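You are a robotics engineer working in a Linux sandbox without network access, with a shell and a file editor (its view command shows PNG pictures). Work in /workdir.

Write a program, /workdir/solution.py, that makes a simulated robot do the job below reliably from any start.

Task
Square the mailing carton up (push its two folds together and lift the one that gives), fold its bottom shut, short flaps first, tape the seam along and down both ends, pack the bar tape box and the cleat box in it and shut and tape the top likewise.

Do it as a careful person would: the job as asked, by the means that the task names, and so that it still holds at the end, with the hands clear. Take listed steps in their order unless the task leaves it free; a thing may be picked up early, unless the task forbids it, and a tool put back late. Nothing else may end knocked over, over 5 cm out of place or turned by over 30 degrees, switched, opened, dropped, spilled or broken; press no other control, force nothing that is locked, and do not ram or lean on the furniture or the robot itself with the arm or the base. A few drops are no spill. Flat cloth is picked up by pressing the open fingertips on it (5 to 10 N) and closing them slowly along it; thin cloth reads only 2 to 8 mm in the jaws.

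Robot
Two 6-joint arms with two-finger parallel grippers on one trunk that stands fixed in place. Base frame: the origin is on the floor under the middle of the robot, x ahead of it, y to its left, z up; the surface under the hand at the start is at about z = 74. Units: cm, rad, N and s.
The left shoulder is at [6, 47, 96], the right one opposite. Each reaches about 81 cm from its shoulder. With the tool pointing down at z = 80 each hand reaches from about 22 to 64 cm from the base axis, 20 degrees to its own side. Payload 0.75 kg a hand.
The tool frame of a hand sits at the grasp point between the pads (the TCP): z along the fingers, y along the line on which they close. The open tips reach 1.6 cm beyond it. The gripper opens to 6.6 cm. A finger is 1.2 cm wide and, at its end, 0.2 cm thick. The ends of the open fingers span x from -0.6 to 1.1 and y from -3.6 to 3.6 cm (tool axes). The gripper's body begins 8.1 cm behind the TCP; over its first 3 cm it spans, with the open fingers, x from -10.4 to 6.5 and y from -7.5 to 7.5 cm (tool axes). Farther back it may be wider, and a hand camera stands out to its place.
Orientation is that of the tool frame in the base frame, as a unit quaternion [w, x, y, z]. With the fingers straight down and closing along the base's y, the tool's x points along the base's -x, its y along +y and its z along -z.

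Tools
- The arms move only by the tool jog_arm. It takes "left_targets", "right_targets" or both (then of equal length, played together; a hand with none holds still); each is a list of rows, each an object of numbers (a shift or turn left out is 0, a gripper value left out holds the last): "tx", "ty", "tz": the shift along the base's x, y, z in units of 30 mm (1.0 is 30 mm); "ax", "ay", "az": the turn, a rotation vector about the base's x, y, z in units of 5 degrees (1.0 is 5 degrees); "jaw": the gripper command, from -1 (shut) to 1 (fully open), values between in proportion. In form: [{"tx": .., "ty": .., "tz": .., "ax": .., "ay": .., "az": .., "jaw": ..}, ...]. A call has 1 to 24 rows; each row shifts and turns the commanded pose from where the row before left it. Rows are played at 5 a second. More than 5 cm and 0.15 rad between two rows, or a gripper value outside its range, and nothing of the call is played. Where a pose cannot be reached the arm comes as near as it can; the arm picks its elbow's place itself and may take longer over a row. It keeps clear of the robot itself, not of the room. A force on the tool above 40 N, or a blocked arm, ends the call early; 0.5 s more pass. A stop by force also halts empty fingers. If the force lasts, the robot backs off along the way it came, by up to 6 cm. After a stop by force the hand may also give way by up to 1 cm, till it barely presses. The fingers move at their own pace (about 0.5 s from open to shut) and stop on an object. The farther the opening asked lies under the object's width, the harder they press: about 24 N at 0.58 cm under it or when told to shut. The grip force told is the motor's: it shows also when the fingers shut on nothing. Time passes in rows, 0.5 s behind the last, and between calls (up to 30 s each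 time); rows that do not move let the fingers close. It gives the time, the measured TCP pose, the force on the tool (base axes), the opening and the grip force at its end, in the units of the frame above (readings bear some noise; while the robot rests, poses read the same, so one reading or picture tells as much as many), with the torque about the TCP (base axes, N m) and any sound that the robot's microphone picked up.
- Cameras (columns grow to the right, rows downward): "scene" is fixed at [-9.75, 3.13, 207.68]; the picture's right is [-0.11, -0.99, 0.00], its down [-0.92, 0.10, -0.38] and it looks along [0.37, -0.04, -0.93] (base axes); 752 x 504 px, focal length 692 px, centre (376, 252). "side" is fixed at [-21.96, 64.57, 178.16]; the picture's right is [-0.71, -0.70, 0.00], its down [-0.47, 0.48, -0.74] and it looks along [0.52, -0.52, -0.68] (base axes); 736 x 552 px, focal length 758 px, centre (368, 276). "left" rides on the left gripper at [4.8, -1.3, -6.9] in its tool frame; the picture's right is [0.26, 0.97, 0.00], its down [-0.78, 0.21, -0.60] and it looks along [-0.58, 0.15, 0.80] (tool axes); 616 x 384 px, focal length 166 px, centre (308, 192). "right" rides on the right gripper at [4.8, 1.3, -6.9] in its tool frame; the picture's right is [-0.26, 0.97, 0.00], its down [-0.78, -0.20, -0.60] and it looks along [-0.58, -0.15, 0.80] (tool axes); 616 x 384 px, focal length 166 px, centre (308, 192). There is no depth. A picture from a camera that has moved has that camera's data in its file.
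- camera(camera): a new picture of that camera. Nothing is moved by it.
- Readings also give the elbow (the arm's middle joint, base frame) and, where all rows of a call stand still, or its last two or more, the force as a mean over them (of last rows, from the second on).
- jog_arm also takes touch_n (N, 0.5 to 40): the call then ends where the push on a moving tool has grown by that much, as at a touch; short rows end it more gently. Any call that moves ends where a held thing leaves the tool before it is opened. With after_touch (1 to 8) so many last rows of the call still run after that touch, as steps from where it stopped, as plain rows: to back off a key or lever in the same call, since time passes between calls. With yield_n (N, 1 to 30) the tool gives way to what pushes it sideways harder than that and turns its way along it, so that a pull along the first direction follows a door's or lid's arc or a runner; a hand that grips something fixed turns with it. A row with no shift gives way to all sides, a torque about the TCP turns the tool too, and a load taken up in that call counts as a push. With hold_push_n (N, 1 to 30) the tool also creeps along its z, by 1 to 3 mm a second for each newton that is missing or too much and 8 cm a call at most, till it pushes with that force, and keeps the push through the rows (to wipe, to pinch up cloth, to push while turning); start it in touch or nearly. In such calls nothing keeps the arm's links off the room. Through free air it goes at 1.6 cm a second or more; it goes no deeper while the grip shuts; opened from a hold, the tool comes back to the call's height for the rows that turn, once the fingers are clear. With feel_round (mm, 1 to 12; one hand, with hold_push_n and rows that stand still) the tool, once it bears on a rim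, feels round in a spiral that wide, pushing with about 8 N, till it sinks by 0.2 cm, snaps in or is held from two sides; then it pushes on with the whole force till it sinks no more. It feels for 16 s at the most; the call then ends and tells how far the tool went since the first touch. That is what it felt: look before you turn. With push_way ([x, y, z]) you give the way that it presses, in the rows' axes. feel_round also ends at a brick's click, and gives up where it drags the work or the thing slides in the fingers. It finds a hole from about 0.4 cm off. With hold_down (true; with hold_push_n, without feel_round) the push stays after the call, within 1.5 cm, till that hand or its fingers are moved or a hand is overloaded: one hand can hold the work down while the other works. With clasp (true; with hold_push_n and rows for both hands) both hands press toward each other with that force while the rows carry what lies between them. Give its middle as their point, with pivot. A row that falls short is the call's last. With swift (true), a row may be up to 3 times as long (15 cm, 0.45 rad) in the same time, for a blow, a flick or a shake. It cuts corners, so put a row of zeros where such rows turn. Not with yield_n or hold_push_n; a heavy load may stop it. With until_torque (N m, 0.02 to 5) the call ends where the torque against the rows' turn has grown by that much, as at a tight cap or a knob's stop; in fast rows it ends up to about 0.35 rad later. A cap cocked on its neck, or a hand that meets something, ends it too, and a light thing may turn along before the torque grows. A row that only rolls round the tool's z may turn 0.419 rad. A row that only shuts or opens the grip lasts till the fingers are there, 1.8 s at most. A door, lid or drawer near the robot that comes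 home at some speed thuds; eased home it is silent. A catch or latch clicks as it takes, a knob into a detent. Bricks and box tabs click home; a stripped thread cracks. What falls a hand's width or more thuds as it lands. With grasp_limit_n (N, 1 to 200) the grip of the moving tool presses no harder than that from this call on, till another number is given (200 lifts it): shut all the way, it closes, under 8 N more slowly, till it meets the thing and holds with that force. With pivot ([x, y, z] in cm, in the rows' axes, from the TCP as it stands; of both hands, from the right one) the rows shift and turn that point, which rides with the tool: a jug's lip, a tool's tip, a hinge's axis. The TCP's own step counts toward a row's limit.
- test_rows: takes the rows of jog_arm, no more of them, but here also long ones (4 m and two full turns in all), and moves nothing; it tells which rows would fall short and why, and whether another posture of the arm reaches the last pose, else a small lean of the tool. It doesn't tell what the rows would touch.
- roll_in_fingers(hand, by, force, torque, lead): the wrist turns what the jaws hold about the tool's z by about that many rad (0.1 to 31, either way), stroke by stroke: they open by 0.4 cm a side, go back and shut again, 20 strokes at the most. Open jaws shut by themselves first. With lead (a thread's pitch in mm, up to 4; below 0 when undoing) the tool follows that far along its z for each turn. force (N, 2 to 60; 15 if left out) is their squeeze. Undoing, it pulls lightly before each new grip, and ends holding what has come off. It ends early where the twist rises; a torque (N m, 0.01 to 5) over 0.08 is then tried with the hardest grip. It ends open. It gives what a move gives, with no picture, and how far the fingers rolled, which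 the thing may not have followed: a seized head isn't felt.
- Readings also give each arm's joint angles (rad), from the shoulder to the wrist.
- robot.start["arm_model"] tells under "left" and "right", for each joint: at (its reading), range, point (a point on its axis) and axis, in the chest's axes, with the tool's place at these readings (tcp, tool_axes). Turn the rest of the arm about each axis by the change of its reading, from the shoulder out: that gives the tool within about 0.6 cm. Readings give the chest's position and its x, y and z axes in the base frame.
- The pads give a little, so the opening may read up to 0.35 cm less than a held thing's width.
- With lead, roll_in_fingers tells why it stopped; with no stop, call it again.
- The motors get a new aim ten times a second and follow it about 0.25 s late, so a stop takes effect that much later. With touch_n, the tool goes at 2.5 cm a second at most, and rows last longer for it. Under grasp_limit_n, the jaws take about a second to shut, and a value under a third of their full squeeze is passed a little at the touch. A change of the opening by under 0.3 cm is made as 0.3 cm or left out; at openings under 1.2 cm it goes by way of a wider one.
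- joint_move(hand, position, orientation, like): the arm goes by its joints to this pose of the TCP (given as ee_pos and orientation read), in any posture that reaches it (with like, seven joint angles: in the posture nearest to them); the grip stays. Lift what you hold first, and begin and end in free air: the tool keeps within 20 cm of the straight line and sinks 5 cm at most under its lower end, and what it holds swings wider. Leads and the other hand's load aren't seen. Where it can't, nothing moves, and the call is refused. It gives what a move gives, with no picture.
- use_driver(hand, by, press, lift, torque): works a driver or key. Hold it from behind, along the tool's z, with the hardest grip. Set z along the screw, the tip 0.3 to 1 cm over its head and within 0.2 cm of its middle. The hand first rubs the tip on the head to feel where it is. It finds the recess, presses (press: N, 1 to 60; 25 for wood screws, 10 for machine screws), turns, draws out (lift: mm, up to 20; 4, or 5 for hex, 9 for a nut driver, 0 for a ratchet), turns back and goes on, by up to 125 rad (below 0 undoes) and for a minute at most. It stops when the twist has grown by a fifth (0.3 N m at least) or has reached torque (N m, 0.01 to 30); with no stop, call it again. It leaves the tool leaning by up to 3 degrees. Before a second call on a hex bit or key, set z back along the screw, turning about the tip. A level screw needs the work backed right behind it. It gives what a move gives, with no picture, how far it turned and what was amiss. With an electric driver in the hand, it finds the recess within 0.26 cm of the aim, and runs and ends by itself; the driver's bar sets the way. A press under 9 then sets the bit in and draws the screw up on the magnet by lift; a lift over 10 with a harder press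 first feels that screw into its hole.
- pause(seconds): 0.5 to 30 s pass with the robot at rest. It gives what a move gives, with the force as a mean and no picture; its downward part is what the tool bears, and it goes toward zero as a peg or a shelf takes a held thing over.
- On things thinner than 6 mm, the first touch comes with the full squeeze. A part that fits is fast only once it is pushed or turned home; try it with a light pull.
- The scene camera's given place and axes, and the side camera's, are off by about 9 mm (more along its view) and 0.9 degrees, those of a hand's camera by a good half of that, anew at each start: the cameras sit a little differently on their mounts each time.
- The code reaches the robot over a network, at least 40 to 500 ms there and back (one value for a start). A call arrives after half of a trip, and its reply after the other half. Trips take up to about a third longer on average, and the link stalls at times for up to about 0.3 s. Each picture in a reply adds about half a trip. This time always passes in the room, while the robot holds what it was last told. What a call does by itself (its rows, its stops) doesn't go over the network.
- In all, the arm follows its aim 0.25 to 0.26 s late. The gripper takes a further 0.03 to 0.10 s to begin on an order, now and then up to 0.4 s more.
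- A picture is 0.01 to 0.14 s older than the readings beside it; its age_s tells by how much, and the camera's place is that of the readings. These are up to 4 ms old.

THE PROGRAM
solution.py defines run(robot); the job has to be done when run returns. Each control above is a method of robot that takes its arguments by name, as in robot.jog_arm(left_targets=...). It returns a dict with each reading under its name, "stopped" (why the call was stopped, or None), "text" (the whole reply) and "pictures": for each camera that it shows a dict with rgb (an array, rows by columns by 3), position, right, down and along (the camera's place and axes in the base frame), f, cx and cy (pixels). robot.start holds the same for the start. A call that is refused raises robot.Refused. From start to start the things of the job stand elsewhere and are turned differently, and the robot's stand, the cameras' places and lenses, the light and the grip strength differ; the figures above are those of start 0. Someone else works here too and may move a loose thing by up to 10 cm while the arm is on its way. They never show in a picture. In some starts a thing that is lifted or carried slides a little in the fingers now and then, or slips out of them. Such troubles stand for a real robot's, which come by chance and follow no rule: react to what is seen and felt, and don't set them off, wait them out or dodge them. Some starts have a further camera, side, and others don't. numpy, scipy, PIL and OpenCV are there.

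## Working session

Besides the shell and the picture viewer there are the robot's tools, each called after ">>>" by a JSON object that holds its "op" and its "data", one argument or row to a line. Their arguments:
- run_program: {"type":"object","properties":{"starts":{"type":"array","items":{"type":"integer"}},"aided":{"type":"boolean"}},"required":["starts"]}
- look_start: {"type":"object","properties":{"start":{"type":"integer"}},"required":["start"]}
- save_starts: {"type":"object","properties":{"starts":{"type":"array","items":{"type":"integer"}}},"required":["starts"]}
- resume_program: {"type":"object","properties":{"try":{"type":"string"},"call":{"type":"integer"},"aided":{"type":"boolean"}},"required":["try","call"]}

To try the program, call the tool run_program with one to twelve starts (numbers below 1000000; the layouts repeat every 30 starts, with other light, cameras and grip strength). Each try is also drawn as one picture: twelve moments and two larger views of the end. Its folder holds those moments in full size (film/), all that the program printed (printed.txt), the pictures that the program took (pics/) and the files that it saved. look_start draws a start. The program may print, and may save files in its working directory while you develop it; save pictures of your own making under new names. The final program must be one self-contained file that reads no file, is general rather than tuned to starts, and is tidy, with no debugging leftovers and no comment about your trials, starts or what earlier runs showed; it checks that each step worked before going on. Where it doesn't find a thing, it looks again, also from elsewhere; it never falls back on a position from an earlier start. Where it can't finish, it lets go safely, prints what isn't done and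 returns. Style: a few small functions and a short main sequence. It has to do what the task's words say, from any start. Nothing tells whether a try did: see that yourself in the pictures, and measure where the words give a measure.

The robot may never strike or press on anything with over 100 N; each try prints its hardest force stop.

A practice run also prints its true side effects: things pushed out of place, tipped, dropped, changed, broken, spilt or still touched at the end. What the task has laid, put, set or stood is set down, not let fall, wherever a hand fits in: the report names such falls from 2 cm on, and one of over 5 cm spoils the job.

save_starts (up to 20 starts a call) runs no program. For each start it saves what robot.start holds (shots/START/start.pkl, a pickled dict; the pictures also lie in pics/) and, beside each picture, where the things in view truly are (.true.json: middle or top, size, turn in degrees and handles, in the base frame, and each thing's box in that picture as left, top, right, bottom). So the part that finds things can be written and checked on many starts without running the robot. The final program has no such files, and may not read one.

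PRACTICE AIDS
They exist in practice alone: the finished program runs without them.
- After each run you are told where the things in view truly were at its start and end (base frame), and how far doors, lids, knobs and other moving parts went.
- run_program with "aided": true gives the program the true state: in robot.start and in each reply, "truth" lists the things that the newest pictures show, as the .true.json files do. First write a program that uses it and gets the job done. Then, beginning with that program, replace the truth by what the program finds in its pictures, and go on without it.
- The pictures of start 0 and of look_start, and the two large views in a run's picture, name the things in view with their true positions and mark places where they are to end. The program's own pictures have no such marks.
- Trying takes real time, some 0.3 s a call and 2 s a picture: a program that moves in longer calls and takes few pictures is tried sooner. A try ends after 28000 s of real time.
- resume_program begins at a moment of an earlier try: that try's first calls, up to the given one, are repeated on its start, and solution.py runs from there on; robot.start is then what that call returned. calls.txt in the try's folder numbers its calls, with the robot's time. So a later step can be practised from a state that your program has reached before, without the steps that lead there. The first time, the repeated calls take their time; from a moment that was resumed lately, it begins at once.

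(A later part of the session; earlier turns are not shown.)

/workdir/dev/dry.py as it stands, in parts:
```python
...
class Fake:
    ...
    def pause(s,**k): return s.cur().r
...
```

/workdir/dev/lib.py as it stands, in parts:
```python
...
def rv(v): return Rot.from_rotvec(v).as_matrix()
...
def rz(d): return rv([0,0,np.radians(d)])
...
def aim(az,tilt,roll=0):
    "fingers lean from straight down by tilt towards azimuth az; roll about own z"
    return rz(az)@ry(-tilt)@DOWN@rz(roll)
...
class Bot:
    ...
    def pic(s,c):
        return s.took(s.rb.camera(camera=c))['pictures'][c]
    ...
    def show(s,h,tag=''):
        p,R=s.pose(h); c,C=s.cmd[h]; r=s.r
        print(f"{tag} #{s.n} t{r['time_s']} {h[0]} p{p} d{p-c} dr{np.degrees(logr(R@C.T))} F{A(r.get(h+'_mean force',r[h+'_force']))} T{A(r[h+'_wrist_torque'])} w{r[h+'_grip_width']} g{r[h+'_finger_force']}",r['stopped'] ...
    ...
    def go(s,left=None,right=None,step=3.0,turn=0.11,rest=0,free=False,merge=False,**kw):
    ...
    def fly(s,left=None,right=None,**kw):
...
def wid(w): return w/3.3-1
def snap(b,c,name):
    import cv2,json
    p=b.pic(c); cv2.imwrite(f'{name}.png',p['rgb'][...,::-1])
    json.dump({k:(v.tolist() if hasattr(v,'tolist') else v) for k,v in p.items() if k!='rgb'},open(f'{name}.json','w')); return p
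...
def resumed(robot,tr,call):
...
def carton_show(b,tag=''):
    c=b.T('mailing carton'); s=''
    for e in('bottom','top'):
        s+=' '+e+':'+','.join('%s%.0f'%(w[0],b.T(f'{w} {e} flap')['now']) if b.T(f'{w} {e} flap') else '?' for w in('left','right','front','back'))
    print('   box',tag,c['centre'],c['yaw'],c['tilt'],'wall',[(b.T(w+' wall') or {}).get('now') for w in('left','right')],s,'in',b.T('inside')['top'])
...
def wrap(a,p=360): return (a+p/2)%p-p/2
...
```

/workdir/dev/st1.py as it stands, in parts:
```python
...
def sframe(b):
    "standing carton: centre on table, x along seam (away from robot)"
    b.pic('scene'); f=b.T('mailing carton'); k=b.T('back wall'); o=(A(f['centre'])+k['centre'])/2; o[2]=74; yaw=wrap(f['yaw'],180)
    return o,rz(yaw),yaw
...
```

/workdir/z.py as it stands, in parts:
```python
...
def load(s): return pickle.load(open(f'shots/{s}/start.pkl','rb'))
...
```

```bash
cd /workdir; cat dev/lib.py
```

```text
import numpy as np, pickle, os
from scipy.spatial.transform import Rotation as Rot
np.set_printoptions(precision=2,suppress=True,linewidth=200)
A=np.array
def unit(v): v=A(v,float); return v/np.linalg.norm(v)
def rv(v): return Rot.from_rotvec(v).as_matrix()
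def rx(d): return rv([np.radians(d),0,0])
def ry(d): return rv([0,np.radians(d),0])
def rz(d): return rv([0,0,np.radians(d)])
def logr(R): return Rot.from_matrix(R).as_rotvec()
def quat2R(q): return Rot.from_quat([q[1],q[2],q[3],q[0]]).as_matrix()
def R2quat(R): q=Rot.from_matrix(R).as_quat(); return [float(q[3]),*map(float,q[:3])]
DOWN=np.diag([-1.,1,-1])
def frame(z,y):
    z=unit(z); y=unit(A(y,float)-z*np.dot(y,z)); return np.column_stack([np.cross(y,z),y,z])
def aim(az,tilt,roll=0):
    "fingers lean from straight down by tilt towards azimuth az; roll about own z"
    return rz(az)@ry(-tilt)@DOWN@rz(roll)
JI=[0,1,3,4,5,6]
class Kin:
    def __init__(s,m,chest=(0,0,96)):
        s.at=A(m['at'])[JI]; s.rng=A(m['range'])[JI]; s.pt=A(m['point'])[JI]+chest; s.ax=A(m['axis'])[JI]
        s.ax/=np.linalg.norm(s.ax,axis=1)[:,None]
        s.tcp=A(m['tcp'])+chest; s.R0=Rot.from_matrix(A(m['tool_axes']).T).as_matrix()
    def fk(s,q,full=False):
        R=np.eye(3); t=np.zeros(3); P=[];X=[]
        Rs=Rot.from_rotvec(s.ax*(A(q)-s.at)[:,None]).as_matrix()
        for i in range(6):
            P.append(R@s.pt[i]+t); X.append(R@s.ax[i])
            t=t+R@(s.pt[i]-Rs[i]@s.pt[i]); R=R@Rs[i]
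        p=R@s.tcp+t
        return (p,R@s.R0,A(P),A(X)) if full else (p,R@s.R0)
    def jac(s,q):
        p,R,P,X=s.fk(q,True); return np.vstack([np.cross(X,p-P).T,X.T])
    def ik(s,p,R,q0,n=60):
        q=A(q0,float)
        for _ in range(n):
            p1,R1,P,X=s.fk(q,True)
            e=np.r_[p-p1,20*logr(R@R1.T)]
            if np.linalg.norm(e)<0.02: break
            J=np.vstack([np.cross(X,p1-P).T,20*X.T])
            d=np.linalg.solve(J.T@J+1.0*np.eye(6),J.T@e)
            q=np.clip(q+d*min(1,0.3/np.abs(d).max()),s.rng[:,0],s.rng[:,1])
        return q,np.linalg.norm(e)
_m=pickle.load(open('/workdir/shots/0/start.pkl','rb'))['arm_model']; KIN={h:Kin(_m[h]) for h in('left','right')}
def _best(s,p,R,q0):
    sol=[]
    for w in [q0[3:]]+[(a,b,c) for a,b in((0,1.2),(0,-0.6)) for c in(-2,0,2)]:
        q,e=s.ik(p,R,np.r_[q0[:3],w])
        if e<0.1:
            sol.append((np.abs(q-q0)@[0,0,0,1.5,1,.5]+3*(q[4]*q0[4]<0)+abs(q[3]),tuple(q)))
            if np.abs(q-q0).max()<0.7: return q
    return A(min(sol)[1]) if sol else None
Kin.best=_best
PLAY=A([4.5,9.5,6.5,3,1.5,1.5])*1e-3
class Bot:
    def __init__(s,robot):
        s.rb=robot; s.r=robot.start; s.log=[]
        s.cmd={h:s.pose(h) for h in('left','right')}
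        s.sent=dict(s.cmd); s.slip={h:np.zeros(6) for h in s.cmd}; s.off=dict(s.slip)
        s.truth={}; s.note(s.r); s.n=0
    def note(s,r):
        for t in r.get('truth') or []: s.truth[t['name']]=t
    def pose(s,h): return A(s.r[h+'_ee_pos'],float),quat2R(s.r[h+'_orientation'])
    def q(s,h): return A(s.r[h+'_joint angles'])[JI]
    def took(s,r):
        s.note(r); s.n+=1
        if 'time_s' in r: s.r=r
        s.log.append({k:v for k,v in r.items() if k not in('pictures',)}|{'cmd':dict(s.cmd),'sent':dict(s.sent),'slip':dict(s.slip),'off':dict(s.off)})
        return r
    def pic(s,c):
        return s.took(s.rb.camera(camera=c))['pictures'][c]
    def pause(s,t=0.5): return s.took(s.rb.pause(seconds=t))
    def show(s,h,tag=''):
        p,R=s.pose(h); c,C=s.cmd[h]; r=s.r
        print(f"{tag} #{s.n} t{r['time_s']} {h[0]} p{p} d{p-c} dr{np.degrees(logr(R@C.T))} F{A(r.get(h+'_mean force',r[h+'_force']))} T{A(r[h+'_wrist_torque'])} w{r[h+'_grip_width']} g{r[h+'_finger_force']}",r['stopped'] or '', r.get('sound',''))
    def wanted(s,h,p,R,q,slip):
        t=KIN[h].jac(q)@(PLAY*slip)+s.off[h]; return p+t[:3],rv(t[3:])@R
    def anchor(s,h):
        "aim := measured pose, command unchanged"
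        p,R=s.cmd[h]=s.pose(h); P,Q=s.sent[h]
        s.off[h]=np.r_[P-p,logr(Q@R.T)]-KIN[h].jac(s.q(h))@(PLAY*s.slip[h])
    def go(s,left=None,right=None,step=3.0,turn=0.11,rest=0,free=False,merge=False,**kw):
        "left/right: (p,R[,jaw]) or list of these; equal list lengths"
        W={h:(w if isinstance(w,list) else [w]) for h,w in(('left',left),('right',right)) if w is not None}
        n=max(map(len,W.values())); plan={h:[] for h in W}
        cur={h:s.cmd[h] for h in W}
        for i in range(n):
            seg={}
            for h,w in W.items():
                t=w[min(i,len(w)-1)]; p0,R0=cur[h]
                p=p0 if t[0] is None else A(t[0],float); R=R0 if t[1] is None else t[1]
                seg[h]=(p-p0,logr(R@R0.T),t[2] if len(t)>2 else None)
            k=max(1,*[int(np.ceil(max(np.linalg.norm(d)/step,np.linalg.norm(w)/turn)-1e-6)) for d,w,_ in seg.values()])
            for h,(d,w,j) in seg.items():
                for _ in range(k):
                    cur[h]=(cur[h][0]+d/k,rv(w/k)@cur[h][1]); plan[h].append((*cur[h],j))
        rows={h:[] for h in W}; states={h:[] for h in W}
        for h in W:
            q,_=KIN[h].ik(*s.cmd[h],s.q(h)); slip=s.slip[h]; sent=s.sent[h]
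            for p,R,j in plan[h]:
                q1,e=KIN[h].ik(p,R,q,30)
                if e>0.6: print('UNREACH',h,p,q1,e); raise Stop()
                slip=np.clip(slip+(q1-q)/0.002,-1,1); q=q1; P,Q=s.wanted(h,p,R,q,slip)
                row=dict(zip(('tx','ty','tz','ax','ay','az'),map(float,np.r_[(P-sent[0])/3,np.degrees(logr(Q@sent[1].T))/5]))); sent=(P,Q)
                if j is not None: row['jaw']=float(j)
                rows[h].append(row); states[h].append(((p,R),slip,sent))
            rows[h]+=[{'tx':0.0}]*rest; states[h]+=states[h][-1:]*rest
        N=len(next(iter(rows.values())))
        for a in range(0,N,24):
            r=s.rb.jog_arm(**{h+'_targets':rows[h][a:a+24] for h in W},**kw)
            for h in W: s.cmd[h],s.slip[h],s.sent[h]=states[h][min(a+24,N)-1]
            s.r=r
            if r['stopped']:
                for h in s.cmd: s.cmd[h]=s.sent[h]=s.pose(h); s.slip[h]=np.zeros(6); s.off[h]=np.zeros(6)
            elif free and a+24>=N:
                for h in W: s.anchor(h)
            s.took(r)
            for k in r:
                if 'out of reach' in k: print('SHORT',k[:5],r[k][:110])
            if r['stopped']:
                print('STOP',r['stopped'][:200])
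                if not {'touch_n','until_torque'}&set(kw): raise Stop()
                break
        return r
    def fly(s,left=None,right=None,**kw):
        "free move; the wrist takes the way round that its joints allow"
        W={}
        for h,w in(('left',left),('right',right)):
            if w is None: continue
            p0,R0=s.cmd[h]; q0=s.q(h); W[h]=[]
            for t in (w if isinstance(w,list) else [w]):
                p=p0 if t[0] is None else A(t[0],float); R=R0 if t[1] is None else t[1]
                q=KIN[h].best(p,R,q0)
                if q is None: print('NO POSTURE',h,p); raise Stop()
                W[h]+=[(p0+(p-p0)*u,KIN[h].fk(q0+(q-q0)*u)[1] if np.abs(q-q0).max()>0.7 and u<1 else rv(logr(R@R0.T)*u)@R0,*t[2:]) for u in(.25,.5,.75,1)]
                p0,R0,q0=p,R,q
        return s.go(free=True,merge=True,**W,**kw)
    def jaw(s,h,v,**kw): return s.go(**{h:(None,None,v)},**kw)
    def by(s,h,d,**kw): return s.go(**{h:(s.cmd[h][0]+d,None)},**kw)
    def save(s): pickle.dump(s.log,open('log.pkl','wb'))
    def T(s,n):
        for k,t in s.truth.items():
            if k==n or k=='mailing carton '+n: return t
def wid(w): return w/3.3-1
def snap(b,c,name):
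    import cv2,json
    p=b.pic(c); cv2.imwrite(f'{name}.png',p['rgb'][...,::-1])
    json.dump({k:(v.tolist() if hasattr(v,'tolist') else v) for k,v in p.items() if k!='rgb'},open(f'{name}.json','w')); return p
def gun_show(b,tag=''):
    g=b.T('red tape gun'); p,R=b.pose('right'); c=A(g['centre']); h=A(g['handles'][0])
    print('   gun',tag,c,g['yaw'],g['tilt'],g['foot_top_z'],'in tool: c',R.T@(c-p),'h',R.T@(h-p),'dir',R.T@(c-h))
def gun_show(b,tag=''):
    g=b.T('red tape gun'); p,R=b.pose('right'); c=A(g['centre']); h=A(g['handles'][0]); d=R.T@(c-h)
    print('   gun',tag,c,g['yaw'],g['tilt'],g['foot_top_z'],'h_tool',R.T@(h-p),'beta %.0f side %.0f'%(np.degrees(np.arctan2(-d[0],d[2])),np.degrees(np.arcsin(d[1]/np.linalg.norm(d)))-10.5))
def resumed(robot,tr,call):
    "Bot that goes on from call number `call` of the try tr"
    import glob
    L=pickle.load(open(glob.glob(f'/workdir/runs/{tr}*/log.pkl')[0],'rb'))[:call]
    b=Bot.__new__(Bot); b.rb=robot; b.log=L; b.n=call; b.truth={}
    for r in L:
        b.note(r)
        if 'time_s' in r: b.r=r
    z={h:np.zeros(6) for h in KIN}; r=L[-1]
    b.cmd=dict(r['cmd']); b.sent=dict(r.get('sent',b.cmd)); b.slip=dict(r.get('slip',z)); b.off=dict(r.get('off',z)); return b
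def carton_show(b,tag=''):
    c=b.T('mailing carton'); s=''
    for e in('bottom','top'):
        s+=' '+e+':'+','.join('%s%.0f'%(w[0],b.T(f'{w} {e} flap')['now']) if b.T(f'{w} {e} flap') else '?' for w in('left','right','front','back'))
    print('   box',tag,c['centre'],c['yaw'],c['tilt'],'wall',[(b.T(w+' wall') or {}).get('now') for w in('left','right')],s,'in',b.T('inside')['top'])
def quiet():
    import sys; sys.stdout=open('log.txt','w',buffering=1)
class Stop(Exception): pass
def wrap(a,p=360): return (a+p/2)%p-p/2
def main(fn):
    def run(robot):
        quiet(); B=[]
        try: fn(robot,B)
        except Stop as e: print('STOPPED',e)
        finally: B[0].save()
    return run
def tipat(P,R,x=-0.6,y=0): return (A(P,float)-R@[x,y,1.6],R)
def ramp(az,tilt,flip=False):
    "fingers lean towards az, jaws in the tilt plane; returns R and y of the lower finger's pad"
    R=aim(az,tilt,-90 if flip else 90); return R,(-3.3 if R[2,1]>0 else 3.3)
def trows(b,h,poses):
    p0,R0=b.sent[h]; rows=[]
    for p,R in poses:
        p=A(p,float); rows.append(dict(zip(('tx','ty','tz','ax','ay','az'),map(float,np.r_[(p-p0)/3,np.degrees(logr(R@R0.T))/5])))); p0,R0=p,R
    return b.rb.test_rows(**{h+'_targets':rows})['text']
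```

```bash
cd /workdir; cat dev/st1.py; echo ------; cat solution.py; echo ------; cat dev/dry.py; echo -----; cat dev/vis.py
```

```text
from lib import *
def move_box(b,name,xy,yaw=0):
    t=b.T(name); c=A(t['centre']); a=wrap(t['yaw']+30,180)-30; p=A([c[0],c[1],75.9 if c[2]<76 else 76.8]); up=A([0,0,9])
    b.go(left=(p+up,rz(a)@DOWN,1)); b.go(left=(p,None),step=1.5); b.jaw('left',-1,rest=4,grasp_limit_n=10); b.show('left')
    b.go(left=[(p+up,None),(A([*xy,p[2]])+up,rz(yaw)@DOWN)]); b.go(left=([*xy,p[2]+0.2],None),step=1.5); b.jaw('left',1,rest=2); b.by('left',up); print(b.T(name))
def drag(b,xy,yaw):
    c=b.T('mailing carton'); C=rz(c['yaw']); p=A([*c['centre'][:2],76.0])+C@[6,0,0]; q=A([*xy,76.0])+rz(yaw)@[6,0,0]
    b.go(right=(p+[0,0,8],rz(c['yaw']+90)@DOWN,1)); b.go(right=(p-[0,0,1],None),step=1.5); b.show('right')
    b.go(right=(q-[0,0,1],rz(yaw+90)@DOWN),step=1.2,turn=0.05); b.show('right'); b.by('right',[0,0,8]); carton_show(b)
def cframe(b):
    b.pic('scene'); f=b.T('front top flap'); c=b.T('inside'); C=rz(c['yaw']); o=A(c['top'])+C@[0,4.5,0]; o[2]=74
    return o,C,c['yaw']
def drag2(b,xy,yaw,dz=-0.3):
    o,C,y0=cframe(b); p=o+C@[6,0,2]; q=A([*xy,74.0])+rz(yaw)@[6,0,2]
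    a=wrap(y0+90+(yaw-y0)/2,180)-(yaw-y0)/2
    b.go(right=(p+[0,0,6],rz(a)@DOWN,1)); b.go(right=(p+[0,0,dz],None),step=1.5); b.show('right')
    b.go(right=(q+[0,0,dz],rz(a+yaw-y0)@DOWN),step=1.2,turn=0.08); b.show('right'); b.by('right',[0,0,8]); print(cframe(b)[::2])
def settle_z(b,h,z,tol=0.07):
    for i in range(4):
        e=z-b.pose(h)[0][2]
        if abs(e)<tol: break
        b.by(h,[0,0,e+0.1*np.sign(e)],rest=2); b.show(h,'z')
def sframe(b):
    "standing carton: centre on table, x along seam (away from robot)"
    b.pic('scene'); f=b.T('mailing carton'); k=b.T('back wall'); o=(A(f['centre'])+k['centre'])/2; o[2]=74; yaw=wrap(f['yaw'],180)
    return o,rz(yaw),yaw
def gun_in_tool(b):
    "truth: gun frame (origin roller centre) in the reported tool frame"
    g=b.T('red tape gun'); p,R=b.pose('right'); c=A(g['centre']); h=A(g['handles'][0])
    d=unit(c-h); y=R[:,1]*b.gs; n=unit(np.cross(d,y)); e=np.cross(n,d); a=np.arctan2(1.73,9.37)
    G=np.column_stack([d*np.cos(a)-e*np.sin(a),d*np.sin(a)+e*np.cos(a),n]); r=c+G@[14.15,-5.05,0]
    print('   gun roller',r,'axis',G[:,2],'nose',G[:,0],'in tool',R.T@(r-p),R.T@G[:,0])
    return R.T@(r-p),R.T@G
def gun_pose(rel,P,C,u):
    u=np.radians(u); X,Y,Z=C.T; G=np.column_stack([np.cos(u)*Z+np.sin(u)*X,np.sin(u)*Z-np.cos(u)*X,-Y]); R=G@rel[1].T
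    return P-R@rel[0],R
------
import sys; sys.path.insert(0,'/workdir/dev')
from st1 import *
@main
def run(robot,B):
    b=resumed(robot,'038',209); B.append(b)
    o,C,yaw=sframe(b)
    def P(s,X,*L,t=65):
        R=aim(yaw-90*s,t,180); return [(o+C@[X,s*(7-d),17+z]-R[:,2]*1.6,R,1) for d,z in L]
    b.fly(left=P(1,-3,(-3,6))); b.go(left=P(1,-3,(0.5,5.8),(2.5,5)),step=1); b.show('left'); b.pic('scene'); carton_show(b)
    b.go(left=P(1,-3,(4.3,2.8),(4.8,1),(4.8,-0.6)),step=1); b.show('left'); snap(b,'side','s0'); b.pic('scene'); carton_show(b)
    b.by('right',[0,-1,11]); o,C,yaw=sframe(b); carton_show(b)
    b.fly(right=P(-1,0,(-2,10),(-3,6),t=50)); b.go(right=P(-1,0,(0.5,5.8),(2.5,5),(4,2.5),(4,1),(4,-0.8),t=50),step=1); b.show('right'); snap(b,'side','s1'); b.pic('scene'); carton_show(b); print('call',b.n)
    b.go(left=P(1,-3,(4.8,1.8),(8.3,1.6),(8.3,-0.8)),step=1); b.show('left'); b.go(right=P(-1,0,(2,3),(-2,10),t=50)); snap(b,'side','s2'); b.pic('scene'); carton_show(b); print('call',b.n)
    g=b.T('red tape gun'); G=rz(g['yaw']); c=A(g['centre']); h=c+G@[-10,-1.73,0]; h[2]=76.3; R=G@DOWN; b.gs=1
    b.fly(right=[([38,-35,102],None),(h+[0,0,10],R,1)]); b.go(right=(h,R),step=1.5); b.jaw('right',-1,rest=4); b.show('right')
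    b.go(right=[(h+G@[22*(1-np.cos(a))*0.8,0,24*np.sin(a)],R) for a in np.radians([15,30,45,60,75,90])]+[(h+G@[14,0,32],R)],step=2.5); snap(b,'side','s3'); gun_in_tool(b); print('call',b.n)
    b.fly(right=[([45,-35,112],aim(90,0,180)),([45,-30,114],aim(90,85,180))]); snap(b,'side','s4'); gun_in_tool(b)
    b.go(right=([45,-30,114],aim(90,70,180))); snap(b,'side','s5'); snap(b,'right','r5'); gun_in_tool(b); print('call',b.n)
------
#!/usr/bin/env python3
"kinematic dry run of solution.py"
import sys,runpy,os; sys.path.insert(0,'/workdir/dev')
import lib; from lib import *
os.makedirs('/tmp/dry',exist_ok=True); os.chdir('/tmp/dry'); lib.quiet=lambda:None; lib.Bot.show=lambda *a,**k:None; lib.carton_show=lambda *a,**k:None; lib.snap=lambda *a:None; lib.gun_show=lambda *a:None
class Fake:
    start=pickle.load(open('/workdir/shots/%s/start.pkl'%(sys.argv[1] if sys.argv[1:] else 0),'rb'))
    def cur(s):
        import gc; b=[o for o in gc.get_objects() if isinstance(o,Bot)][0]; return b
    def jog_arm(s,**kw):
        b=s.cur(); r=dict(b.r); r['stopped']=None; r.pop('truth',None)
        for k in [k for k in r if 'out of' in k]: r.pop(k)
        for h in KIN:
            if h+'_targets' not in kw: continue
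            p,R=b.sent[h]; q=b.q(h)
            for w in kw[h+'_targets']:
                d=A([w.get(k,0) for k in('tx','ty','tz')])*3; a=np.radians(A([w.get(k,0) for k in('ax','ay','az')])*5)
                if np.linalg.norm(d)>5 or np.linalg.norm(a)>0.15: print('ROW TOO LONG',d,a)
                p=p+d; R=rv(a)@R; q,e=KIN[h].ik(p,R,q)
            r[h+'_ee_pos']=p; r[h+'_orientation']=R2quat(R); r[h+'_joint angles']=np.insert(q,2,0)
            if '-v' in sys.argv: print(h[0],p,q)
        return r
    def pause(s,**k): return s.cur().r
    def camera(s,camera): return {'pictures':{camera:None}}
runpy.run_path('/workdir/solution.py')['run'](Fake()); print('dry done')
-----
import numpy as np, cv2, json
from lib import *
def loadpic(f):
    d=json.load(open(f[:-4]+'.json')); d={k:(A(v,float) if isinstance(v,list) else v) for k,v in d.items()}
    d['rgb']=cv2.imread(f)[...,::-1].copy(); return d
def proj(c,P):
    d=A(P,float)-c['position']; z=d@c['along']
    return np.stack([c['cx']+c['f']*(d@c['right'])/z,c['cy']+c['f']*(d@c['down'])/z],-1)
def ray(c,uv):
    uv=A(uv,float); return c['along']+((uv[...,:1]-c['cx'])*c['right']+(uv[...,1:]-c['cy'])*c['down'])/c['f']
def hit(c,uv,z):
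    d=ray(c,uv); return c['position']+d*((z-c['position'][2])/d[...,2:])
def ortho(c,o,R,xr,yr,s,grid=True):
    X,Y=np.meshgrid(np.arange(*xr,1/s),np.arange(yr[1],yr[0],-1/s))
    uv=proj(c,o+X[...,None]*R[:,0]+Y[...,None]*R[:,1]).astype('f4')-0.5
    im=cv2.remap(c['rgb'],uv[...,0],uv[...,1],cv2.INTER_CUBIC)
    if grid:
        for x in range(int(np.ceil(xr[0])),int(xr[1])+1):
            for y in range(int(np.ceil(yr[0])),int(yr[1])+1):
                big=x%5==0 and y%5==0; p=(int((x-xr[0])*s),int((yr[1]-y)*s))
                cv2.circle(im,p,2 if big else 1,(0,0,255),-1)
                if big: cv2.putText(im,f'{x},{y}',p,0,0.4,(0,0,255),1)
    return im
def out(ims,cols=1,f='/workdir/m.png'):
    H=max(i.shape[0] for i in ims); W=max(i.shape[1] for i in ims)
    ims=[cv2.copyMakeBorder(i,0,H-i.shape[0],0,W-i.shape[1],0) for i in ims]
    while len(ims)%cols: ims.append(np.zeros_like(ims[0]))
    cv2.imwrite(f,np.vstack([np.hstack(ims[i:i+cols]) for i in range(0,len(ims),cols)])[...,::-1])
```

View /workdir/start0/pics/000_scene.png

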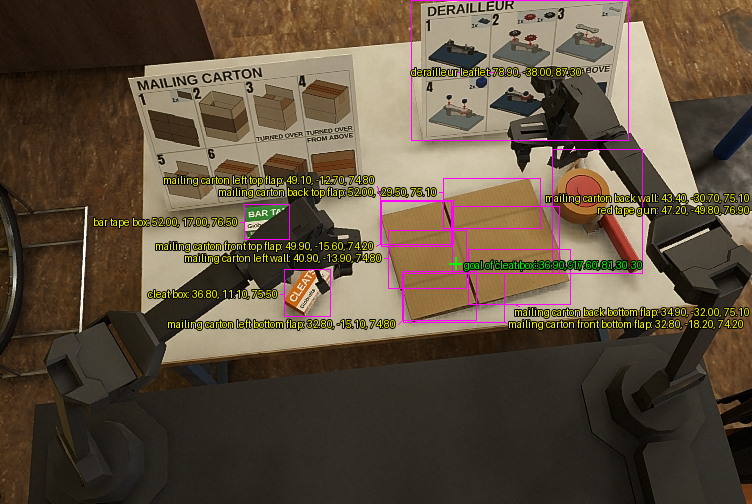

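```bash
cd /workdir; ls runs | tail -5; ls runs/039*; cat runs/039*/log.txt; cat shots/0/pics/000_scene.true.json 2>/dev/null | python3 -c "
import json,sys
d=json.load(sys.stdin)
for t in (d if isinstance(d,list) else d.get('things',d)): print(t)
"
```

```text
035_start0
036_start0
037_start0
038_start0
039_start0
calls.txt
film
film.png
log.pkl
log.txt
pics
printed.txt
s0.json
s0.png
solution.py
 #212 t447.8 l p[39.76 -0.9  96.74] d[0.76 0.7  0.06] dr[-0.4  -0.16  1.26] F[-4.7 10.8  2. ] T[ 0.01  0.01 -0.04] w6.55 g0.1  
   box  [42.1, -16.2, 86.1] 0.0 85 wall [87.2, 87.2]  bottom:l105,r95,f1,b7 top:l0,r-0,f2,b0 in [42.1, -9.4, 91.2]
 #214 t450.6 l p[39.27 -3.65 91.36] d[0.27 0.25 0.28] dr[-0.4  -0.51  0.71] F[1.1 1.6 5.4] T[ 0.04 -0.03  0.07] w6.55 g0.1  
   box  [42.7, -20.4, 86.1] -1.0 90 wall [87.7, 87.7]  bottom:l102,r78,f1,b2 top:l0,r-0,f2,b-0 in [42.8, -13.2, 90.6]
   box  [42.6, -20.7, 86.1] -1.0 90 wall [87.6, 87.6]  bottom:l75,r73,f1,b2 top:l0,r-0,f2,b-0 in [42.7, -13.5, 90.6]
STOP stopped in row 13 (right hand): the force on the tool passed its limit at 40 N (the readings are from after the stop); the commanded pose is now the measured one
STOPPED 
{'name': 'mailing carton', 'centre': [41.3, -16.9, 74.2], 'size': [20.0, 10.1, 0.4], 'yaw': -82.0, 'tilt': 0, 'foot_top_z': [74.0, 74.3]}
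{'name': 'bar tape box', 'centre': [52.0, 17.0, 76.5], 'size': [11.0, 5.2, 5.0], 'yaw': -90.0, 'tilt': 0, 'foot_top_z': [74.0, 79.0], 'box': [244, 204, 289, 239]}
{'name': 'mailing carton inside', 'top': [36.9, -17.6, 81.3], 'size': [18.8, 12.8], 'yaw': -82.0}
{'name': 'cleat box', 'centre': [36.8, 11.1, 75.5], 'size': [9.5, 4.8, 3.0], 'yaw': -38.0, 'tilt': 0, 'foot_top_z': [74.0, 77.0], 'box': [284, 269, 330, 316]}
{'name': 'mailing carton back wall', 'centre': [43.4, -30.7, 75.1], 'moves': 'turns', 'axis': [-0.99, -0.15, 0.0], 'pivot': [44.9, -40.6, 74.9], 'now': 178.0, 'shut_open': [90.0, 0.0], 'box': [452, 206, 559, 273]}
{'name': 'mailing carton back top flap', 'centre': [52.0, -29.5, 75.1], 'handles': [[54.7, -29.1, 75.1]], 'moves': 'turns', 'axis': [-0.15, 0.99, 0.0], 'pivot': [48.4, -30.0, 75.1], 'now': 0.0, 'shut_open': [90.0, 0.0], 'box': [443, 178, 540, 228]}
{'name': 'mailing carton back bottom flap', 'centre': [34.9, -32.0, 75.1], 'handles': [[32.7, -35.6, 75.1]], 'moves': 'turns', 'axis': [0.15, -0.99, 0.0], 'pivot': [38.4, -31.5, 75.1], 'now': 0.0, 'shut_open': [90.0, 0.0], 'box': [468, 249, 570, 304]}
{'name': 'red tape gun', 'centre': [47.2, -49.8, 76.9], 'size': [30.7, 12.5, 5.8], 'yaw': 15.0, 'tilt': 0, 'foot_top_z': [74.0, 79.8], 'handles': [[38.6, -53.9, 76.9]], 'box': [552, 149, 642, 273]}
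{'name': 'mailing carton front top flap', 'centre': [49.9, -15.6, 74.2], 'handles': [[52.6, -15.2, 74.2]], 'moves': 'turns', 'axis': [0.15, -0.99, 0.0], 'pivot': [46.4, -16.2, 74.2], 'now': 0.0, 'shut_open': [90.0, 0.0], 'box': [380, 200, 453, 244]}
{'name': 'mailing carton left wall', 'centre': [40.9, -13.9, 74.8], 'moves': 'turns', 'axis': [-0.99, -0.15, 0.0], 'pivot': [41.9, -20.8, 74.9], 'now': 2.0, 'shut_open': [90.0, 0.0], 'box': [388, 230, 466, 288]}
{'name': 'mailing carton left top flap', 'centre': [49.1, -12.7, 74.8], 'handles': [[51.8, -12.3, 74.8]], 'moves': 'turns', 'axis': [-0.15, 0.99, -0.03], 'pivot': [45.5, -13.2, 74.8], 'now': 0.0, 'shut_open': [90.0, 0.0], 'box': [381, 201, 451, 246]}
{'name': 'mailing carton front bottom flap', 'centre': [32.8, -18.2, 74.2], 'handles': [[29.6, -15.4, 74.2]], 'moves': 'turns', 'axis': [-0.15, 0.99, 0.0], 'pivot': [36.3, -17.6, 74.2], 'now': 0.0, 'shut_open': [90.0, 0.0], 'box': [403, 273, 504, 322]}
{'name': 'mailing carton left bottom flap', 'centre': [32.8, -15.1, 74.8], 'handles': [[30.4, -17.8, 74.9]], 'moves': 'turns', 'axis': [0.15, -0.99, 0.03], 'pivot': [36.3, -14.6, 74.8], 'now': 0.0, 'shut_open': [90.0, 0.0], 'box': [402, 271, 476, 320]}
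{'name': 'derailleur leaflet', 'centre': [78.9, -38.0, 87.3], 'size': [42.0, 19.3, 26.5], 'yaw': -90.0, 'tilt': 0, 'foot_top_z': [74.0, 100.5], 'box': [411, 0, 628, 140]}
```

```bash
cd /workdir; cat runs/037*/solution.py; cat runs/037*/log.txt; cat runs/034*/solution.py;  cat runs/034*/log.txt; cat runs/038*/solution.py; cat dev/mm.py dev/last
```

```text
import sys; sys.path.insert(0,'/workdir/dev')
from st1 import *
@main
def run(robot,B):
    b=resumed(robot,'034',149); B.append(b)
    o,C,yaw=sframe(b); yaw=wrap(yaw-90,180)+90; C=rz(yaw)
    def P(t,*L):
        w={}
        for h,s in(('left',1),('right',-1)):
            R=aim(yaw+90+90*s,t,180); w[h]=[(o+C@[s*(10-d),0,17+z]-R[:,2]*1.6,R,-1) for d,z in L]
        return w
    b.fly(**P(35,(2,5)))
    for t,d,z,w in((35,2.2,-3.8,0.5),(35,2.2,-3.8,10),(35,2.2,-3.8,30)):
        b.go(**P(t,(2.3,1),(2.3,-1.5),(d,z)),step=1); b.pause(w); b.show('right'); b.show('left'); b.pic('scene'); carton_show(b,'in')
        b.go(**P(t,(2.5,0),(2,4)),step=1.5); b.pic('scene'); carton_show(b,'rel'); b.pause(10); b.pic('scene'); carton_show(b,'rel'); print('call',b.n)
    b.go(**P(25,(-2.5,11))); snap(b,'side','s2'); print('call',b.n)
 #153 t298.8 r p[40.46 -6.13 90.31] d[-0.13  0.58  1.8 ] dr[ 2.   -0.82 -0.22] F[-1.13 -0.02 11.62] T[0.01 0.16 0.01] w0.0 g15.9  
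 #153 t298.8 l p[41.58  9.77 90.53] d[ 0.07 -0.94  2.02] dr[-2.34 -1.14 -0.28] F[-0.63 -1.37 16.42] T[0.42 0.07 0.  ] w0.0 g12.0  
   box in [34.0, 2.6, 86.1] -93.0 90 wall [87.7, 87.7]  bottom:l125,r122,f-0,b-1 top:l0,r-0,f-1,b2 in [41.2, 2.3, 90.6]
   box rel [33.7, 2.8, 86.1] -93.0 90 wall [87.7, 87.7]  bottom:l72,r70,f-0,b-1 top:l0,r-0,f2,b-0 in [40.9, 2.4, 90.6]
   box rel [33.7, 2.8, 86.1] -93.0 90 wall [87.7, 87.7]  bottom:l72,r70,f-0,b-1 top:l0,r-0,f2,b-0 in [40.9, 2.4, 90.6]
call 158
 #160 t327.4 r p[40.54 -6.05 90.36] d[-0.05  0.66  1.85] dr[ 1.92 -0.85 -0.4 ] F[ 0.62  1.54 13.89] T[-0.22  0.25  0.08] w0.0 g16.3  
 #160 t327.4 l p[41.58  9.89 90.48] d[ 0.07 -0.82  1.97] dr[-2.26 -1.27 -0.41] F[-0.24 -1.76 15.87] T[ 0.39 -0.11 -0.07] w0.0 g11.5  
   box in [34.0, 2.8, 86.1] -93.0 90 wall [87.3, 87.3]  bottom:l125,r123,f-0,b-1 top:l0,r-0,f-0,b2 in [41.1, 2.5, 90.6]
   box rel [33.7, 2.9, 86.1] -93.0 90 wall [87.2, 87.2]  bottom:l75,r73,f-0,b-1 top:l0,r-0,f2,b0 in [40.9, 2.5, 90.6]
   box rel [33.7, 2.9, 86.1] -93.0 90 wall [87.2, 87.2]  bottom:l75,r73,f-0,b-1 top:l0,r-0,f2,b0 in [40.9, 2.5, 90.6]
call 165
 #167 t375.9 r p[40.58 -6.05 90.37] d[-0.01  0.66  1.86] dr[ 2.28 -0.81 -0.55] F[ 0.75  1.96 13.87] T[-0.15  0.24 -0.01] w0.0 g16.7  
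 #167 t375.9 l p[41.68  9.81 90.43] d[ 0.17 -0.9   1.92] dr[-2.68 -1.57 -0.05] F[ 1.   -2.74 16.25] T[ 0.36 -0.08 -0.02] w0.0 g11.9  
   box in [34.0, 2.9, 86.1] -93.0 90 wall [87.2, 87.2]  bottom:l125,r122,f-0,b-1 top:l0,r-0,f-0,b2 in [41.2, 2.5, 90.6]
   box rel [33.7, 3.0, 86.1] -93.0 90 wall [87.2, 87.2]  bottom:l75,r73,f-0,b-1 top:l0,r-0,f1,b0 in [40.9, 2.6, 90.6]
   box rel [33.7, 3.0, 86.1] -93.0 90 wall [87.2, 87.2]  bottom:l75,r73,f-0,b-1 top:l0,r-0,f1,b0 in [40.9, 2.6, 90.6]
call 172
call 174
import sys; sys.path.insert(0,'/workdir/dev')
from st1 import *
@main
def run(robot,B):
    b=resumed(robot,'032',115); B.append(b)
    o,C,yaw=cframe(b); W=lambda X,Y,z:o+C@[X,Y,z]
    R=aim(yaw+90+35,90,-90); p=W(3,-10.7,14.5)
    b.fly(right=[([28,-20,100],aim(yaw+125,60,-90)),(p-R[:,2]*6,R)]); b.go(right=(p,R),step=1.5)
    b.jaw('right',-1,rest=3,grasp_limit_n=200); b.show('right')
    E=W(0,12.05,0); path=[]
    for a in range(10,91,10):
        T=rv(-C[:,0]*np.radians(a)); u=max(0,a-40)/50; Z=rz(-(yaw+90)*u)
        c=E+T@(W(0,0,7.2)-E); c2=c*1; c2[:2]=o[:2]+(A([41,-2])-o[:2])*a/90; c2[2]+=2*u
        path.append((c2+Z@T@(p-W(0,0,7.2)),Z@T@R))
    b.go(right=path,step=2); b.by('right',[0,0,-2],step=0.7); b.show('right'); b.jaw('right',0,rest=2); b.by('right',-b.cmd['right'][1][:,2]*6); b.pic('scene'); carton_show(b); print('call',b.n)
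    o,C,yaw=sframe(b); yaw=wrap(yaw-90,180)+90; C=rz(yaw); print(o,yaw)
    if abs(o[2]-74)>1 or b.T('mailing carton')['tilt']<80: o=A([41,-2,74.])
    def P(*L):
        w={}
        for h,s in(('left',1),('right',-1)):
            R=aim(yaw+90+90*s,25,180); w[h]=[(o+C@[s*(10-d),0,17+z]-R[:,2]*1.6,R,-1) for d,z in L]
        return w
    b.fly(**P((-2.5,11))); b.go(**P((-2.5,5.5))); b.show('right'); b.show('left')
    b.go(**P((3,4.5)),step=1); snap(b,'side','s0'); carton_show(b)
    for d,z in((4,0.3),(3.5,-1.5),(3,-2.6)):
        b.go(**P((d,z)),step=1); b.show('right'); b.show('left'); snap(b,'side','s1'); b.pic('scene'); carton_show(b,'in')
        b.go(**P((1,5.5)),step=1.5); b.pic('scene'); carton_show(b,'rel')
    b.go(**P((-2.5,11))); snap(b,'side','s2'); snap(b,'left','s3'); print('call',b.n)
 #120 t248.6 r p[34.3  -3.32 88.31] d[ 0.   -0.04 -0.19] dr[ 0.19  0.17 -0.01] F[-2.13 -5.35  3.59] T[ 0.13 -0.04  0.01] w0.26 g23.6  
 #122 t254.6 r p[48.26 -5.03 96.23] d[-0.04 -0.03 -0.52] dr[ 1.87  0.54 -1.44] F[0.9 0.3 2.5] T[-0.17  0.01  0.01] w0.26 g24.8  
   box  [34.2, 2.2, 86.1] -92.0 90 wall [86.5, 86.5]  bottom:l0,r1,f-0,b-1 top:l0,r-0,f1,b0 in [41.4, 1.9, 90.6]
call 125
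[41.35  1.5  74.  ] 88.0
 #129 t268.3 r p[ 40.69 -11.69  98.39] d[-0.2  -0.02  0.44] dr[ 0.09  0.16 -0.62] F[1.  1.4 3.1] T[-0.09  0.01  0.01] w0.0 g17.4  
 #129 t268.3 l p[41.67 14.61 98.  ] d[-0.14 -0.06  0.05] dr[-0.09 -0.11  0.36] F[ 0.5 -0.4  3.1] T[0.07 0.06 0.01] w0.0 g11.6  
   box  [34.2, 2.1, 86.1] -92.0 90 wall [85.9, 85.9]  bottom:l30,r31,f-0,b-1 top:l0,r-0,f2,b0 in [41.3, 1.8, 90.6]
 #132 t272.9 r p[41.17 -5.15 93.76] d[0.05 0.02 1.01] dr[ 1.41 -0.74 -1.15] F[-0.1 -1.1  6.5] T[ 0.03 -0.09 -0.12] w0.0 g16.5  
 #132 t272.9 l p[41.93  8.2  93.95] d[0.35 0.03 1.2 ] dr[-1.34 -1.22  0.87] F[2.3 0.1 9.9] T[0.08 0.05 0.03] w0.0 g12.0  
   box in [33.8, 1.9, 86.1] -92.0 90 wall [86.6, 86.6]  bottom:l74,r71,f-2,b-2 top:l0,r-0,f4,b-2 in [41.0, 1.6, 90.6]
   box rel [33.8, 2.0, 86.1] -92.0 90 wall [86.6, 86.6]  bottom:l38,r36,f-2,b-2 top:l0,r-0,f2,b-0 in [41.0, 1.7, 90.6]
 #137 t279.1 r p[41.24 -5.96 91.72] d[ 0.14 -0.29  0.77] dr[ 0.83 -0.33 -1.06] F[ 1.2 -0.5  9. ] T[-0.1   0.05 -0.01] w0.0 g16.7  
 #137 t279.1 l p[41.87  9.01 91.85] d[0.27 0.34 0.9 ] dr[-0.75 -0.68  0.74] F[1.3 0.9 8.6] T[0.05 0.08 0.04] w0.0 g11.2  
   box in [34.1, 1.8, 86.1] -92.0 90 wall [87.3, 87.3]  bottom:l111,r99,f-2,b-2 top:l0,r-0,f-0,b2 in [41.2, 1.6, 90.6]
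   box rel [33.7, 2.3, 86.1] -93.0 90 wall [87.2, 87.2]  bottom:l60,r52,f-1,b-2 top:l0,r-0,f1,b-0 in [40.9, 1.9, 90.6]
 #142 t285.4 r p[40.76 -5.8  90.95] d[-0.32  0.37  1.1 ] dr[ 1.49 -0.45 -0.58] F[1.5 1.8 9.3] T[ 0.1  -0.1  -0.19] w0.0 g16.3  
 #142 t285.4 l p[41.8   9.11 91.63] d[ 0.18 -0.06  1.78] dr[-1.85 -0.65  0.41] F[ 3.7  1.3 18.2] T[ 0.05  1.12 -0.57] w0.0 g12.1  
   box in [34.0, 2.4, 86.1] -93.0 90 wall [87.8, 87.8]  bottom:l111,r113,f-0,b-1 top:l0,r-0,f-0,b2 in [41.2, 2.0, 90.6]
   box rel [33.9, 2.6, 86.1] -93.0 90 wall [87.7, 87.7]  bottom:l63,r61,f-0,b-1 top:l0,r-0,f0,b1 in [41.1, 2.3, 90.6]
call 149
import sys; sys.path.insert(0,'/workdir/dev')
from st1 import *
@main
def run(robot,B):
    b=resumed(robot,'037',174); B.append(b)
    o,C,yaw=sframe(b); yaw=wrap(yaw-90,180)+90; C=rz(yaw)
    b.fly(left=([36,26,102],aim(-90,50,180)))
    p=o+C@[-4,7.1,22.7]; R=aim(yaw,10,180)
    b.fly(right=[(b.cmd['right'][0]+[0,0,2],None,0),(p+[0,0,5],R,0)]); b.go(right=(p,R),step=1.5); b.jaw('right',-1,rest=3)
    o2=A([42,-8,74]); path=[]
    for u in np.linspace(0,1,7):
        Z=rz((180-yaw)*u); path.append((o+(o2-o)*u+Z@(p-o)+[0,0,1.5],Z@R))
    b.go(right=path,step=2); b.by('right',[0,0,-1.5],step=0.7); b.jaw('right',0,rest=2); b.by('right',[0,0,5])
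    o,C,yaw=sframe(b); carton_show(b); print(o,yaw,'call',b.n)
    if abs(yaw)>30: o,C,yaw=o2,rz(0),0
    def P(*L):
        w={}
        for h,s in(('left',1),('right',-1)):
            R=aim(yaw-90*s,50,180); w[h]=[(o+C@[0,s*(7-d),17+z]-R[:,2]*1.6,R,1) for d,z in L]
        return w
    b.fly(**P((-3,11))); b.go(**P((-2.5,5.5)))
    for i,(d,z) in enumerate(((0.5,5.5),(2,5))):
        b.go(**P((d,z)),step=1); b.show('right'); b.show('left'); b.pic('scene'); carton_show(b,'in')
    b.go(**P((-3,5.5))); b.by('right',[0,0,6]); o,C,yaw=sframe(b); print('call',b.n)
    R=aim(yaw+90,0,180); Q=lambda z:(o+C@[0,-2.5,17+z+1.6],R,1)
    b.fly(right=[Q(10),Q(4)])
    for z in(2,1,0,-1,-2):
        b.go(right=Q(z),step=0.7,rest=2); b.show('right'); snap(b,'side','s%d'%z); b.pic('scene'); carton_show(b,z); print('call',b.n)
#!/usr/bin/env python3
"mm.py out scale cols files... (file may be name:x0,y0,x1,y1)"
import sys,cv2,numpy as np
out,sc,cols=sys.argv[1],float(sys.argv[2]),int(sys.argv[3]); ims=[]
for f in sys.argv[4:]:
    n,*c=f.split(':'); im=cv2.imread(n)
    if im is None: continue
    if c: x0,y0,x1,y1=map(int,c[0].split(',')); im=im[y0:y1,x0:x1]
    im=cv2.resize(im,None,fx=sc,fy=sc,interpolation=cv2.INTER_CUBIC if sc>1 else cv2.INTER_AREA)
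    cv2.putText(im,n.split('/')[-1][:-4],(3,14),0,0.5,(0,255,255),1); ims.append(im)
ims=ims or [np.zeros((8,8,3),'u1')]; cols=min(cols,len(ims))
H=max(i.shape[0] for i in ims); W=max(i.shape[1] for i in ims)
ims=[cv2.copyMakeBorder(i,0,H-i.shape[0],0,W-i.shape[1],0) for i in ims]
while len(ims)%cols: ims.append(np.zeros_like(ims[0]))
cv2.imwrite(out,np.vstack([np.hstack(ims[i:i+cols]) for i in range(0,len(ims),cols)]))
#!/bin/bash
echo /workdir/runs/$(ls /workdir/runs | tail -1)
```

```bash
cd /workdir; cat > solution.py <<'E'
import sys; sys.path.insert(0,'/workdir/dev')
from st1 import *
@main
def run(robot,B):
    b=resumed(robot,'037',174); B.append(b)
    o,C,yaw=sframe(b); yaw=wrap(yaw-90,180)+90; C=rz(yaw)
    def P(*L,j=1,t=15,lean=8):
        w={}
        for h,s in(('left',1),('right',-1)):
            R=rv(C[:,1]*np.radians(lean*s))@aim(yaw-90,t,0); w[h]=[(o+C@[s*(10-d),-2.5,17+z]-R[:,2]*1.6,R,j) for d,z in L]
        return w
    b.fly(**P((0,9))); b.go(**P((1,4),(1,0)),step=1.5); b.show('left'); b.show('right'); b.pic('scene'); carton_show(b)
    b.go(**P((1,-3.2)),step=1); b.show('left'); b.show('right'); snap(b,'side','s0'); b.pic('scene'); carton_show(b); print('call',b.n)
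    for w in(4,3,2.2):
        b.go(**P((0.7,-3.2),j=wid(w)),rest=3); b.show('left'); b.show('right'); b.pic('scene'); carton_show(b,w)
    snap(b,'side','s1'); b.pause(3)
    b.go(**P((1,-3.2)),rest=2); b.go(**P((1,3),(0,9))); snap(b,'side','s2'); b.pic('scene'); carton_show(b); print('call',b.n)
E
python3 dev/dry.py
```

```text
call 180
call 190
dry done
```

>>> {"op": "resume_program", "data": {
  "try": "037_start0",
  "call": 174,
  "aided": true
}}

```text
start 0: the program ran to its end; ended at 420 s after 19 calls; force stops 0; side effects: none; picture: runs/040_start0/film.png
truly, at the start (base frame, cm): mailing carton middle [41.3, -16.9, 74.2], turned -82.0 degrees; bar tape box middle [52.0, 17.0, 76.5], turned -90.0 degrees; mailing carton inside top [36.9, -17.6, 81.3], turned -82.0 degrees; cleat box middle [36.8, 11.1, 75.5], turned -38.0 degrees; mailing carton back wall middle [43.4, -30.7, 75.1], turned to 178.0 degrees (shut 90.0, open 0.0); mailing carton back top flap middle [52.0, -29.5, 75.1], turned to 0.0 degrees (shut 90.0, open 0.0); mailing carton back bottom flap middle [34.9, -32.0, 75.1], turned to 0.0 degrees (shut 90.0, open 0.0); red tape gun middle [47.2, -49.8, 76.9], turned 15.0 degrees; mailing carton front top flap middle [49.9, -15.6, 74.2], turned to 0.0 degrees (shut 90.0, open 0.0); mailing carton left wall middle [40.9, -13.9, 74.8], turned to 2.0 degrees (shut 90.0, open 0.0); mailing carton left top flap middle [49.1, -12.7, 74.8], turned to 0.0 degrees (shut 90.0, open 0.0); mailing carton front bottom flap middle [32.8, -18.2, 74.2], turned to 0.0 degrees (shut 90.0, open 0.0); mailing carton left bottom flap middle [32.8, -15.1, 74.8], turned to 0.0 degrees (shut 90.0, open 0.0); derailleur leaflet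 middle [78.9, -38.0, 87.3], turned -90.0 degrees
truly, at the end (base frame, cm): mailing carton middle [33.4, 2.9, 86.1], turned -93.0 degrees; bar tape box middle [47.1, 36.2, 76.5], turned 1.0 degrees; mailing carton inside top [40.6, 2.5, 90.6], turned -93.0 degrees; cleat box middle [33.3, 36.2, 75.5], turned -1.0 degrees; mailing carton right bottom flap middle [40.4, -4.5, 90.3], turned to 98.7 degrees (shut 90.0, open 0.0); mailing carton left bottom flap middle [40.8, 8.8, 90.3], turned to 97.8 degrees (shut 90.0, open 0.0); mailing carton back bottom flap middle [47.8, 1.5, 94.8], turned to -1.2 degrees (shut 90.0, open 0.0); mailing carton right wall middle [40.1, -8.0, 86.1], turned to 87.2 degrees (shut 90.0, open 0.0); mailing carton front bottom flap middle [33.4, 2.9, 94.8], turned to -0.3 degrees (shut 90.0, open 0.0); mailing carton left wall middle [41.1, 12.3, 86.1], turned to 87.2 degrees (shut 90.0, open 0.0); mailing carton back wall middle [47.8, 1.5, 86.1], turned to 92.8 degrees (shut 90.0, open 0.0); mailing carton right top flap middle [40.1, -8.0, 77.9], turned to -0.0 degrees (shut 90.0, open 0.0); mailing carton left top flap middle [41.1, 12.3, 77.9], turned to 0.0 degrees (shut 90.0, open 0.0); mailing carton back top flap middle [47.7, 1.5, 77.5], turned to 0.8 degrees (shut 90.0, open 0.0); mailing carton front top flap middle [33.5, 2.9, 77.5], turned to 0.8 degrees (shut 90.0, open 0.0); carton leaflet middle [68.0, 18.4, 87.3], turned -89.0 degrees
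truly, parts that move: mailing carton back wall turns from 90 (shut) to 0 (open) degrees: 178 at the start, 92.6 to 178 on the way, 92.8 at the end; mailing carton back top flap turns from 90 (shut) to 0 (open) degrees: 0 at the start, -0.1 to 0.8 on the way, 0.8 at the end; mailing carton back bottom flap turns from 90 (shut) to 0 (open) degrees: 0 at the start, -1.2 to 0 on the way, -1.2 at the end; mailing carton front top flap turns from 90 (shut) to 0 (open) degrees: 0 at the start, 0 to 1.7 on the way, 0.8 at the end; mailing carton left wall turns from 90 (shut) to 0 (open) degrees: 2 at the start, 2 to 87.4 on the way, 87.2 at the end; mailing carton left top flap turns from 90 (shut) to 0 (open) degrees: 0 at the start, 0 to 0 on the way, 0 at the end; mailing carton front bottom flap turns from 90 (shut) to 0 (open) degrees: 0 at the start, -0.3 to 0 on the way, -0.3 at the end; mailing carton left bottom flap turns from 90 (shut) to 0 (open) degrees: 0 at the start, 0 to 148.4 on the way, 97.8 at the end
```

```bash
cd /workdir; d=$(dev/last); cat $d/log.txt; python3 dev/mm.py m.png 1.5 3 $d/s0.png:200,100,520,380 $d/s1.png:200,100,520,380 $d/s2.png:200,100,520,380
```

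```text
 #177 t399.6 l p[43.37 11.41 92.95] d[-0.05  0.02  0.42] dr[-0.31 -0.36 -0.73] F[ 1.4 -1.   4.4] T[ 0.05  0.13 -0.04] w6.61 g0.0  
 #177 t399.6 r p[42.32 -6.94 92.65] d[-0.13  0.07  0.12] dr[ 0.32 -0.6   0.24] F[-0.4 -1.2  3.3] T[ 0.13 -0.02  0.  ] w6.58 g0.3  
   box  [33.7, 3.0, 86.1] -93.0 90 wall [87.2, 87.2]  bottom:l84,r86,f-0,b-1 top:l0,r-0,f1,b0 in [40.9, 2.6, 90.6]
 #179 t401.9 l p[43.4  11.46 89.92] d[-0.02  0.07  0.59] dr[-0.34 -0.8  -0.59] F[ 1.9 -0.6  6.7] T[-0.03  0.13 -0.06] w6.61 g0.2  
 #179 t401.9 r p[42.3  -6.9  89.89] d[-0.15  0.11  0.56] dr[ 0.44 -0.74  0.24] F[-0.1  0.8  5.6] T[0.03 0.09 0.07] w6.55 g0.4  
   box  [33.7, 3.0, 86.1] -93.0 90 wall [87.2, 87.2]  bottom:l121,r120,f-0,b-1 top:l0,r-0,f1,b0 in [40.9, 2.6, 90.6]
call 181
 #182 t404.7 l p[43.   11.19 89.68] d[-0.43 -0.5   0.35] dr[-0.5  -0.61 -1.09] F[ 4.99 -8.72  0.04] T[-0.11 -0.1   0.09] w4.49 g1.8  
 #182 t404.7 r p[41.95 -6.91 89.47] d[-0.49  0.4   0.14] dr[ 0.49 -0.53  0.73] F[ 6.51 10.35 -0.5 ] T[0.14 0.01 0.01] w4.03 g2.0  
   box 4 [33.4, 2.6, 86.1] -93.0 90 wall [87.0, 87.0]  bottom:l135,r131,f-0,b-1 top:l0,r-0,f2,b-0 in [40.5, 2.3, 90.6]
 #184 t407.4 l p[42.99 11.21 89.64] d[-0.44 -0.48  0.31] dr[-0.63 -0.6  -0.99] F[ 5.24 -8.74 -0.12] T[-0.03  0.09  0.16] w3.07 g1.5  
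 #184 t407.4 r p[41.94 -6.97 89.47] d[-0.5   0.34  0.14] dr[ 0.61 -0.53  0.74] F[ 6.29 10.87 -0.18] T[-0.06  0.03 -0.08] w2.9 g1.2  
   box 3 [33.4, 2.7, 86.1] -93.0 90 wall [87.1, 87.1]  bottom:l141,r140,f-0,b-1 top:l0,r-0,f1,b0 in [40.5, 2.4, 90.6]
 #186 t410.2 l p[43.05 11.4  89.6 ] d[-0.38 -0.29  0.27] dr[-0.43 -0.58 -0.73] F[ 5.28 -8.13 -0.07] T[0.1  0.04 0.03] w2.15 g2.7  
 #186 t410.2 r p[41.98 -7.07 89.45] d[-0.46  0.24  0.12] dr[ 0.4  -0.52  0.6 ] F[ 4.67  8.17 -0.17] T[ 0.04 -0.01 -0.05] w2.29 g2.5  
   box 2.2 [33.4, 2.8, 86.2] -93.0 90 wall [87.4, 87.4]  bottom:l148,r147,f-0,b-1 top:l0,r-0,f1,b0 in [40.6, 2.5, 90.6]
   box  [33.4, 2.9, 86.1] -93.0 90 wall [87.2, 87.2]  bottom:l98,r99,f-0,b-1 top:l0,r-0,f1,b1 in [40.6, 2.5, 90.6]
call 193
```

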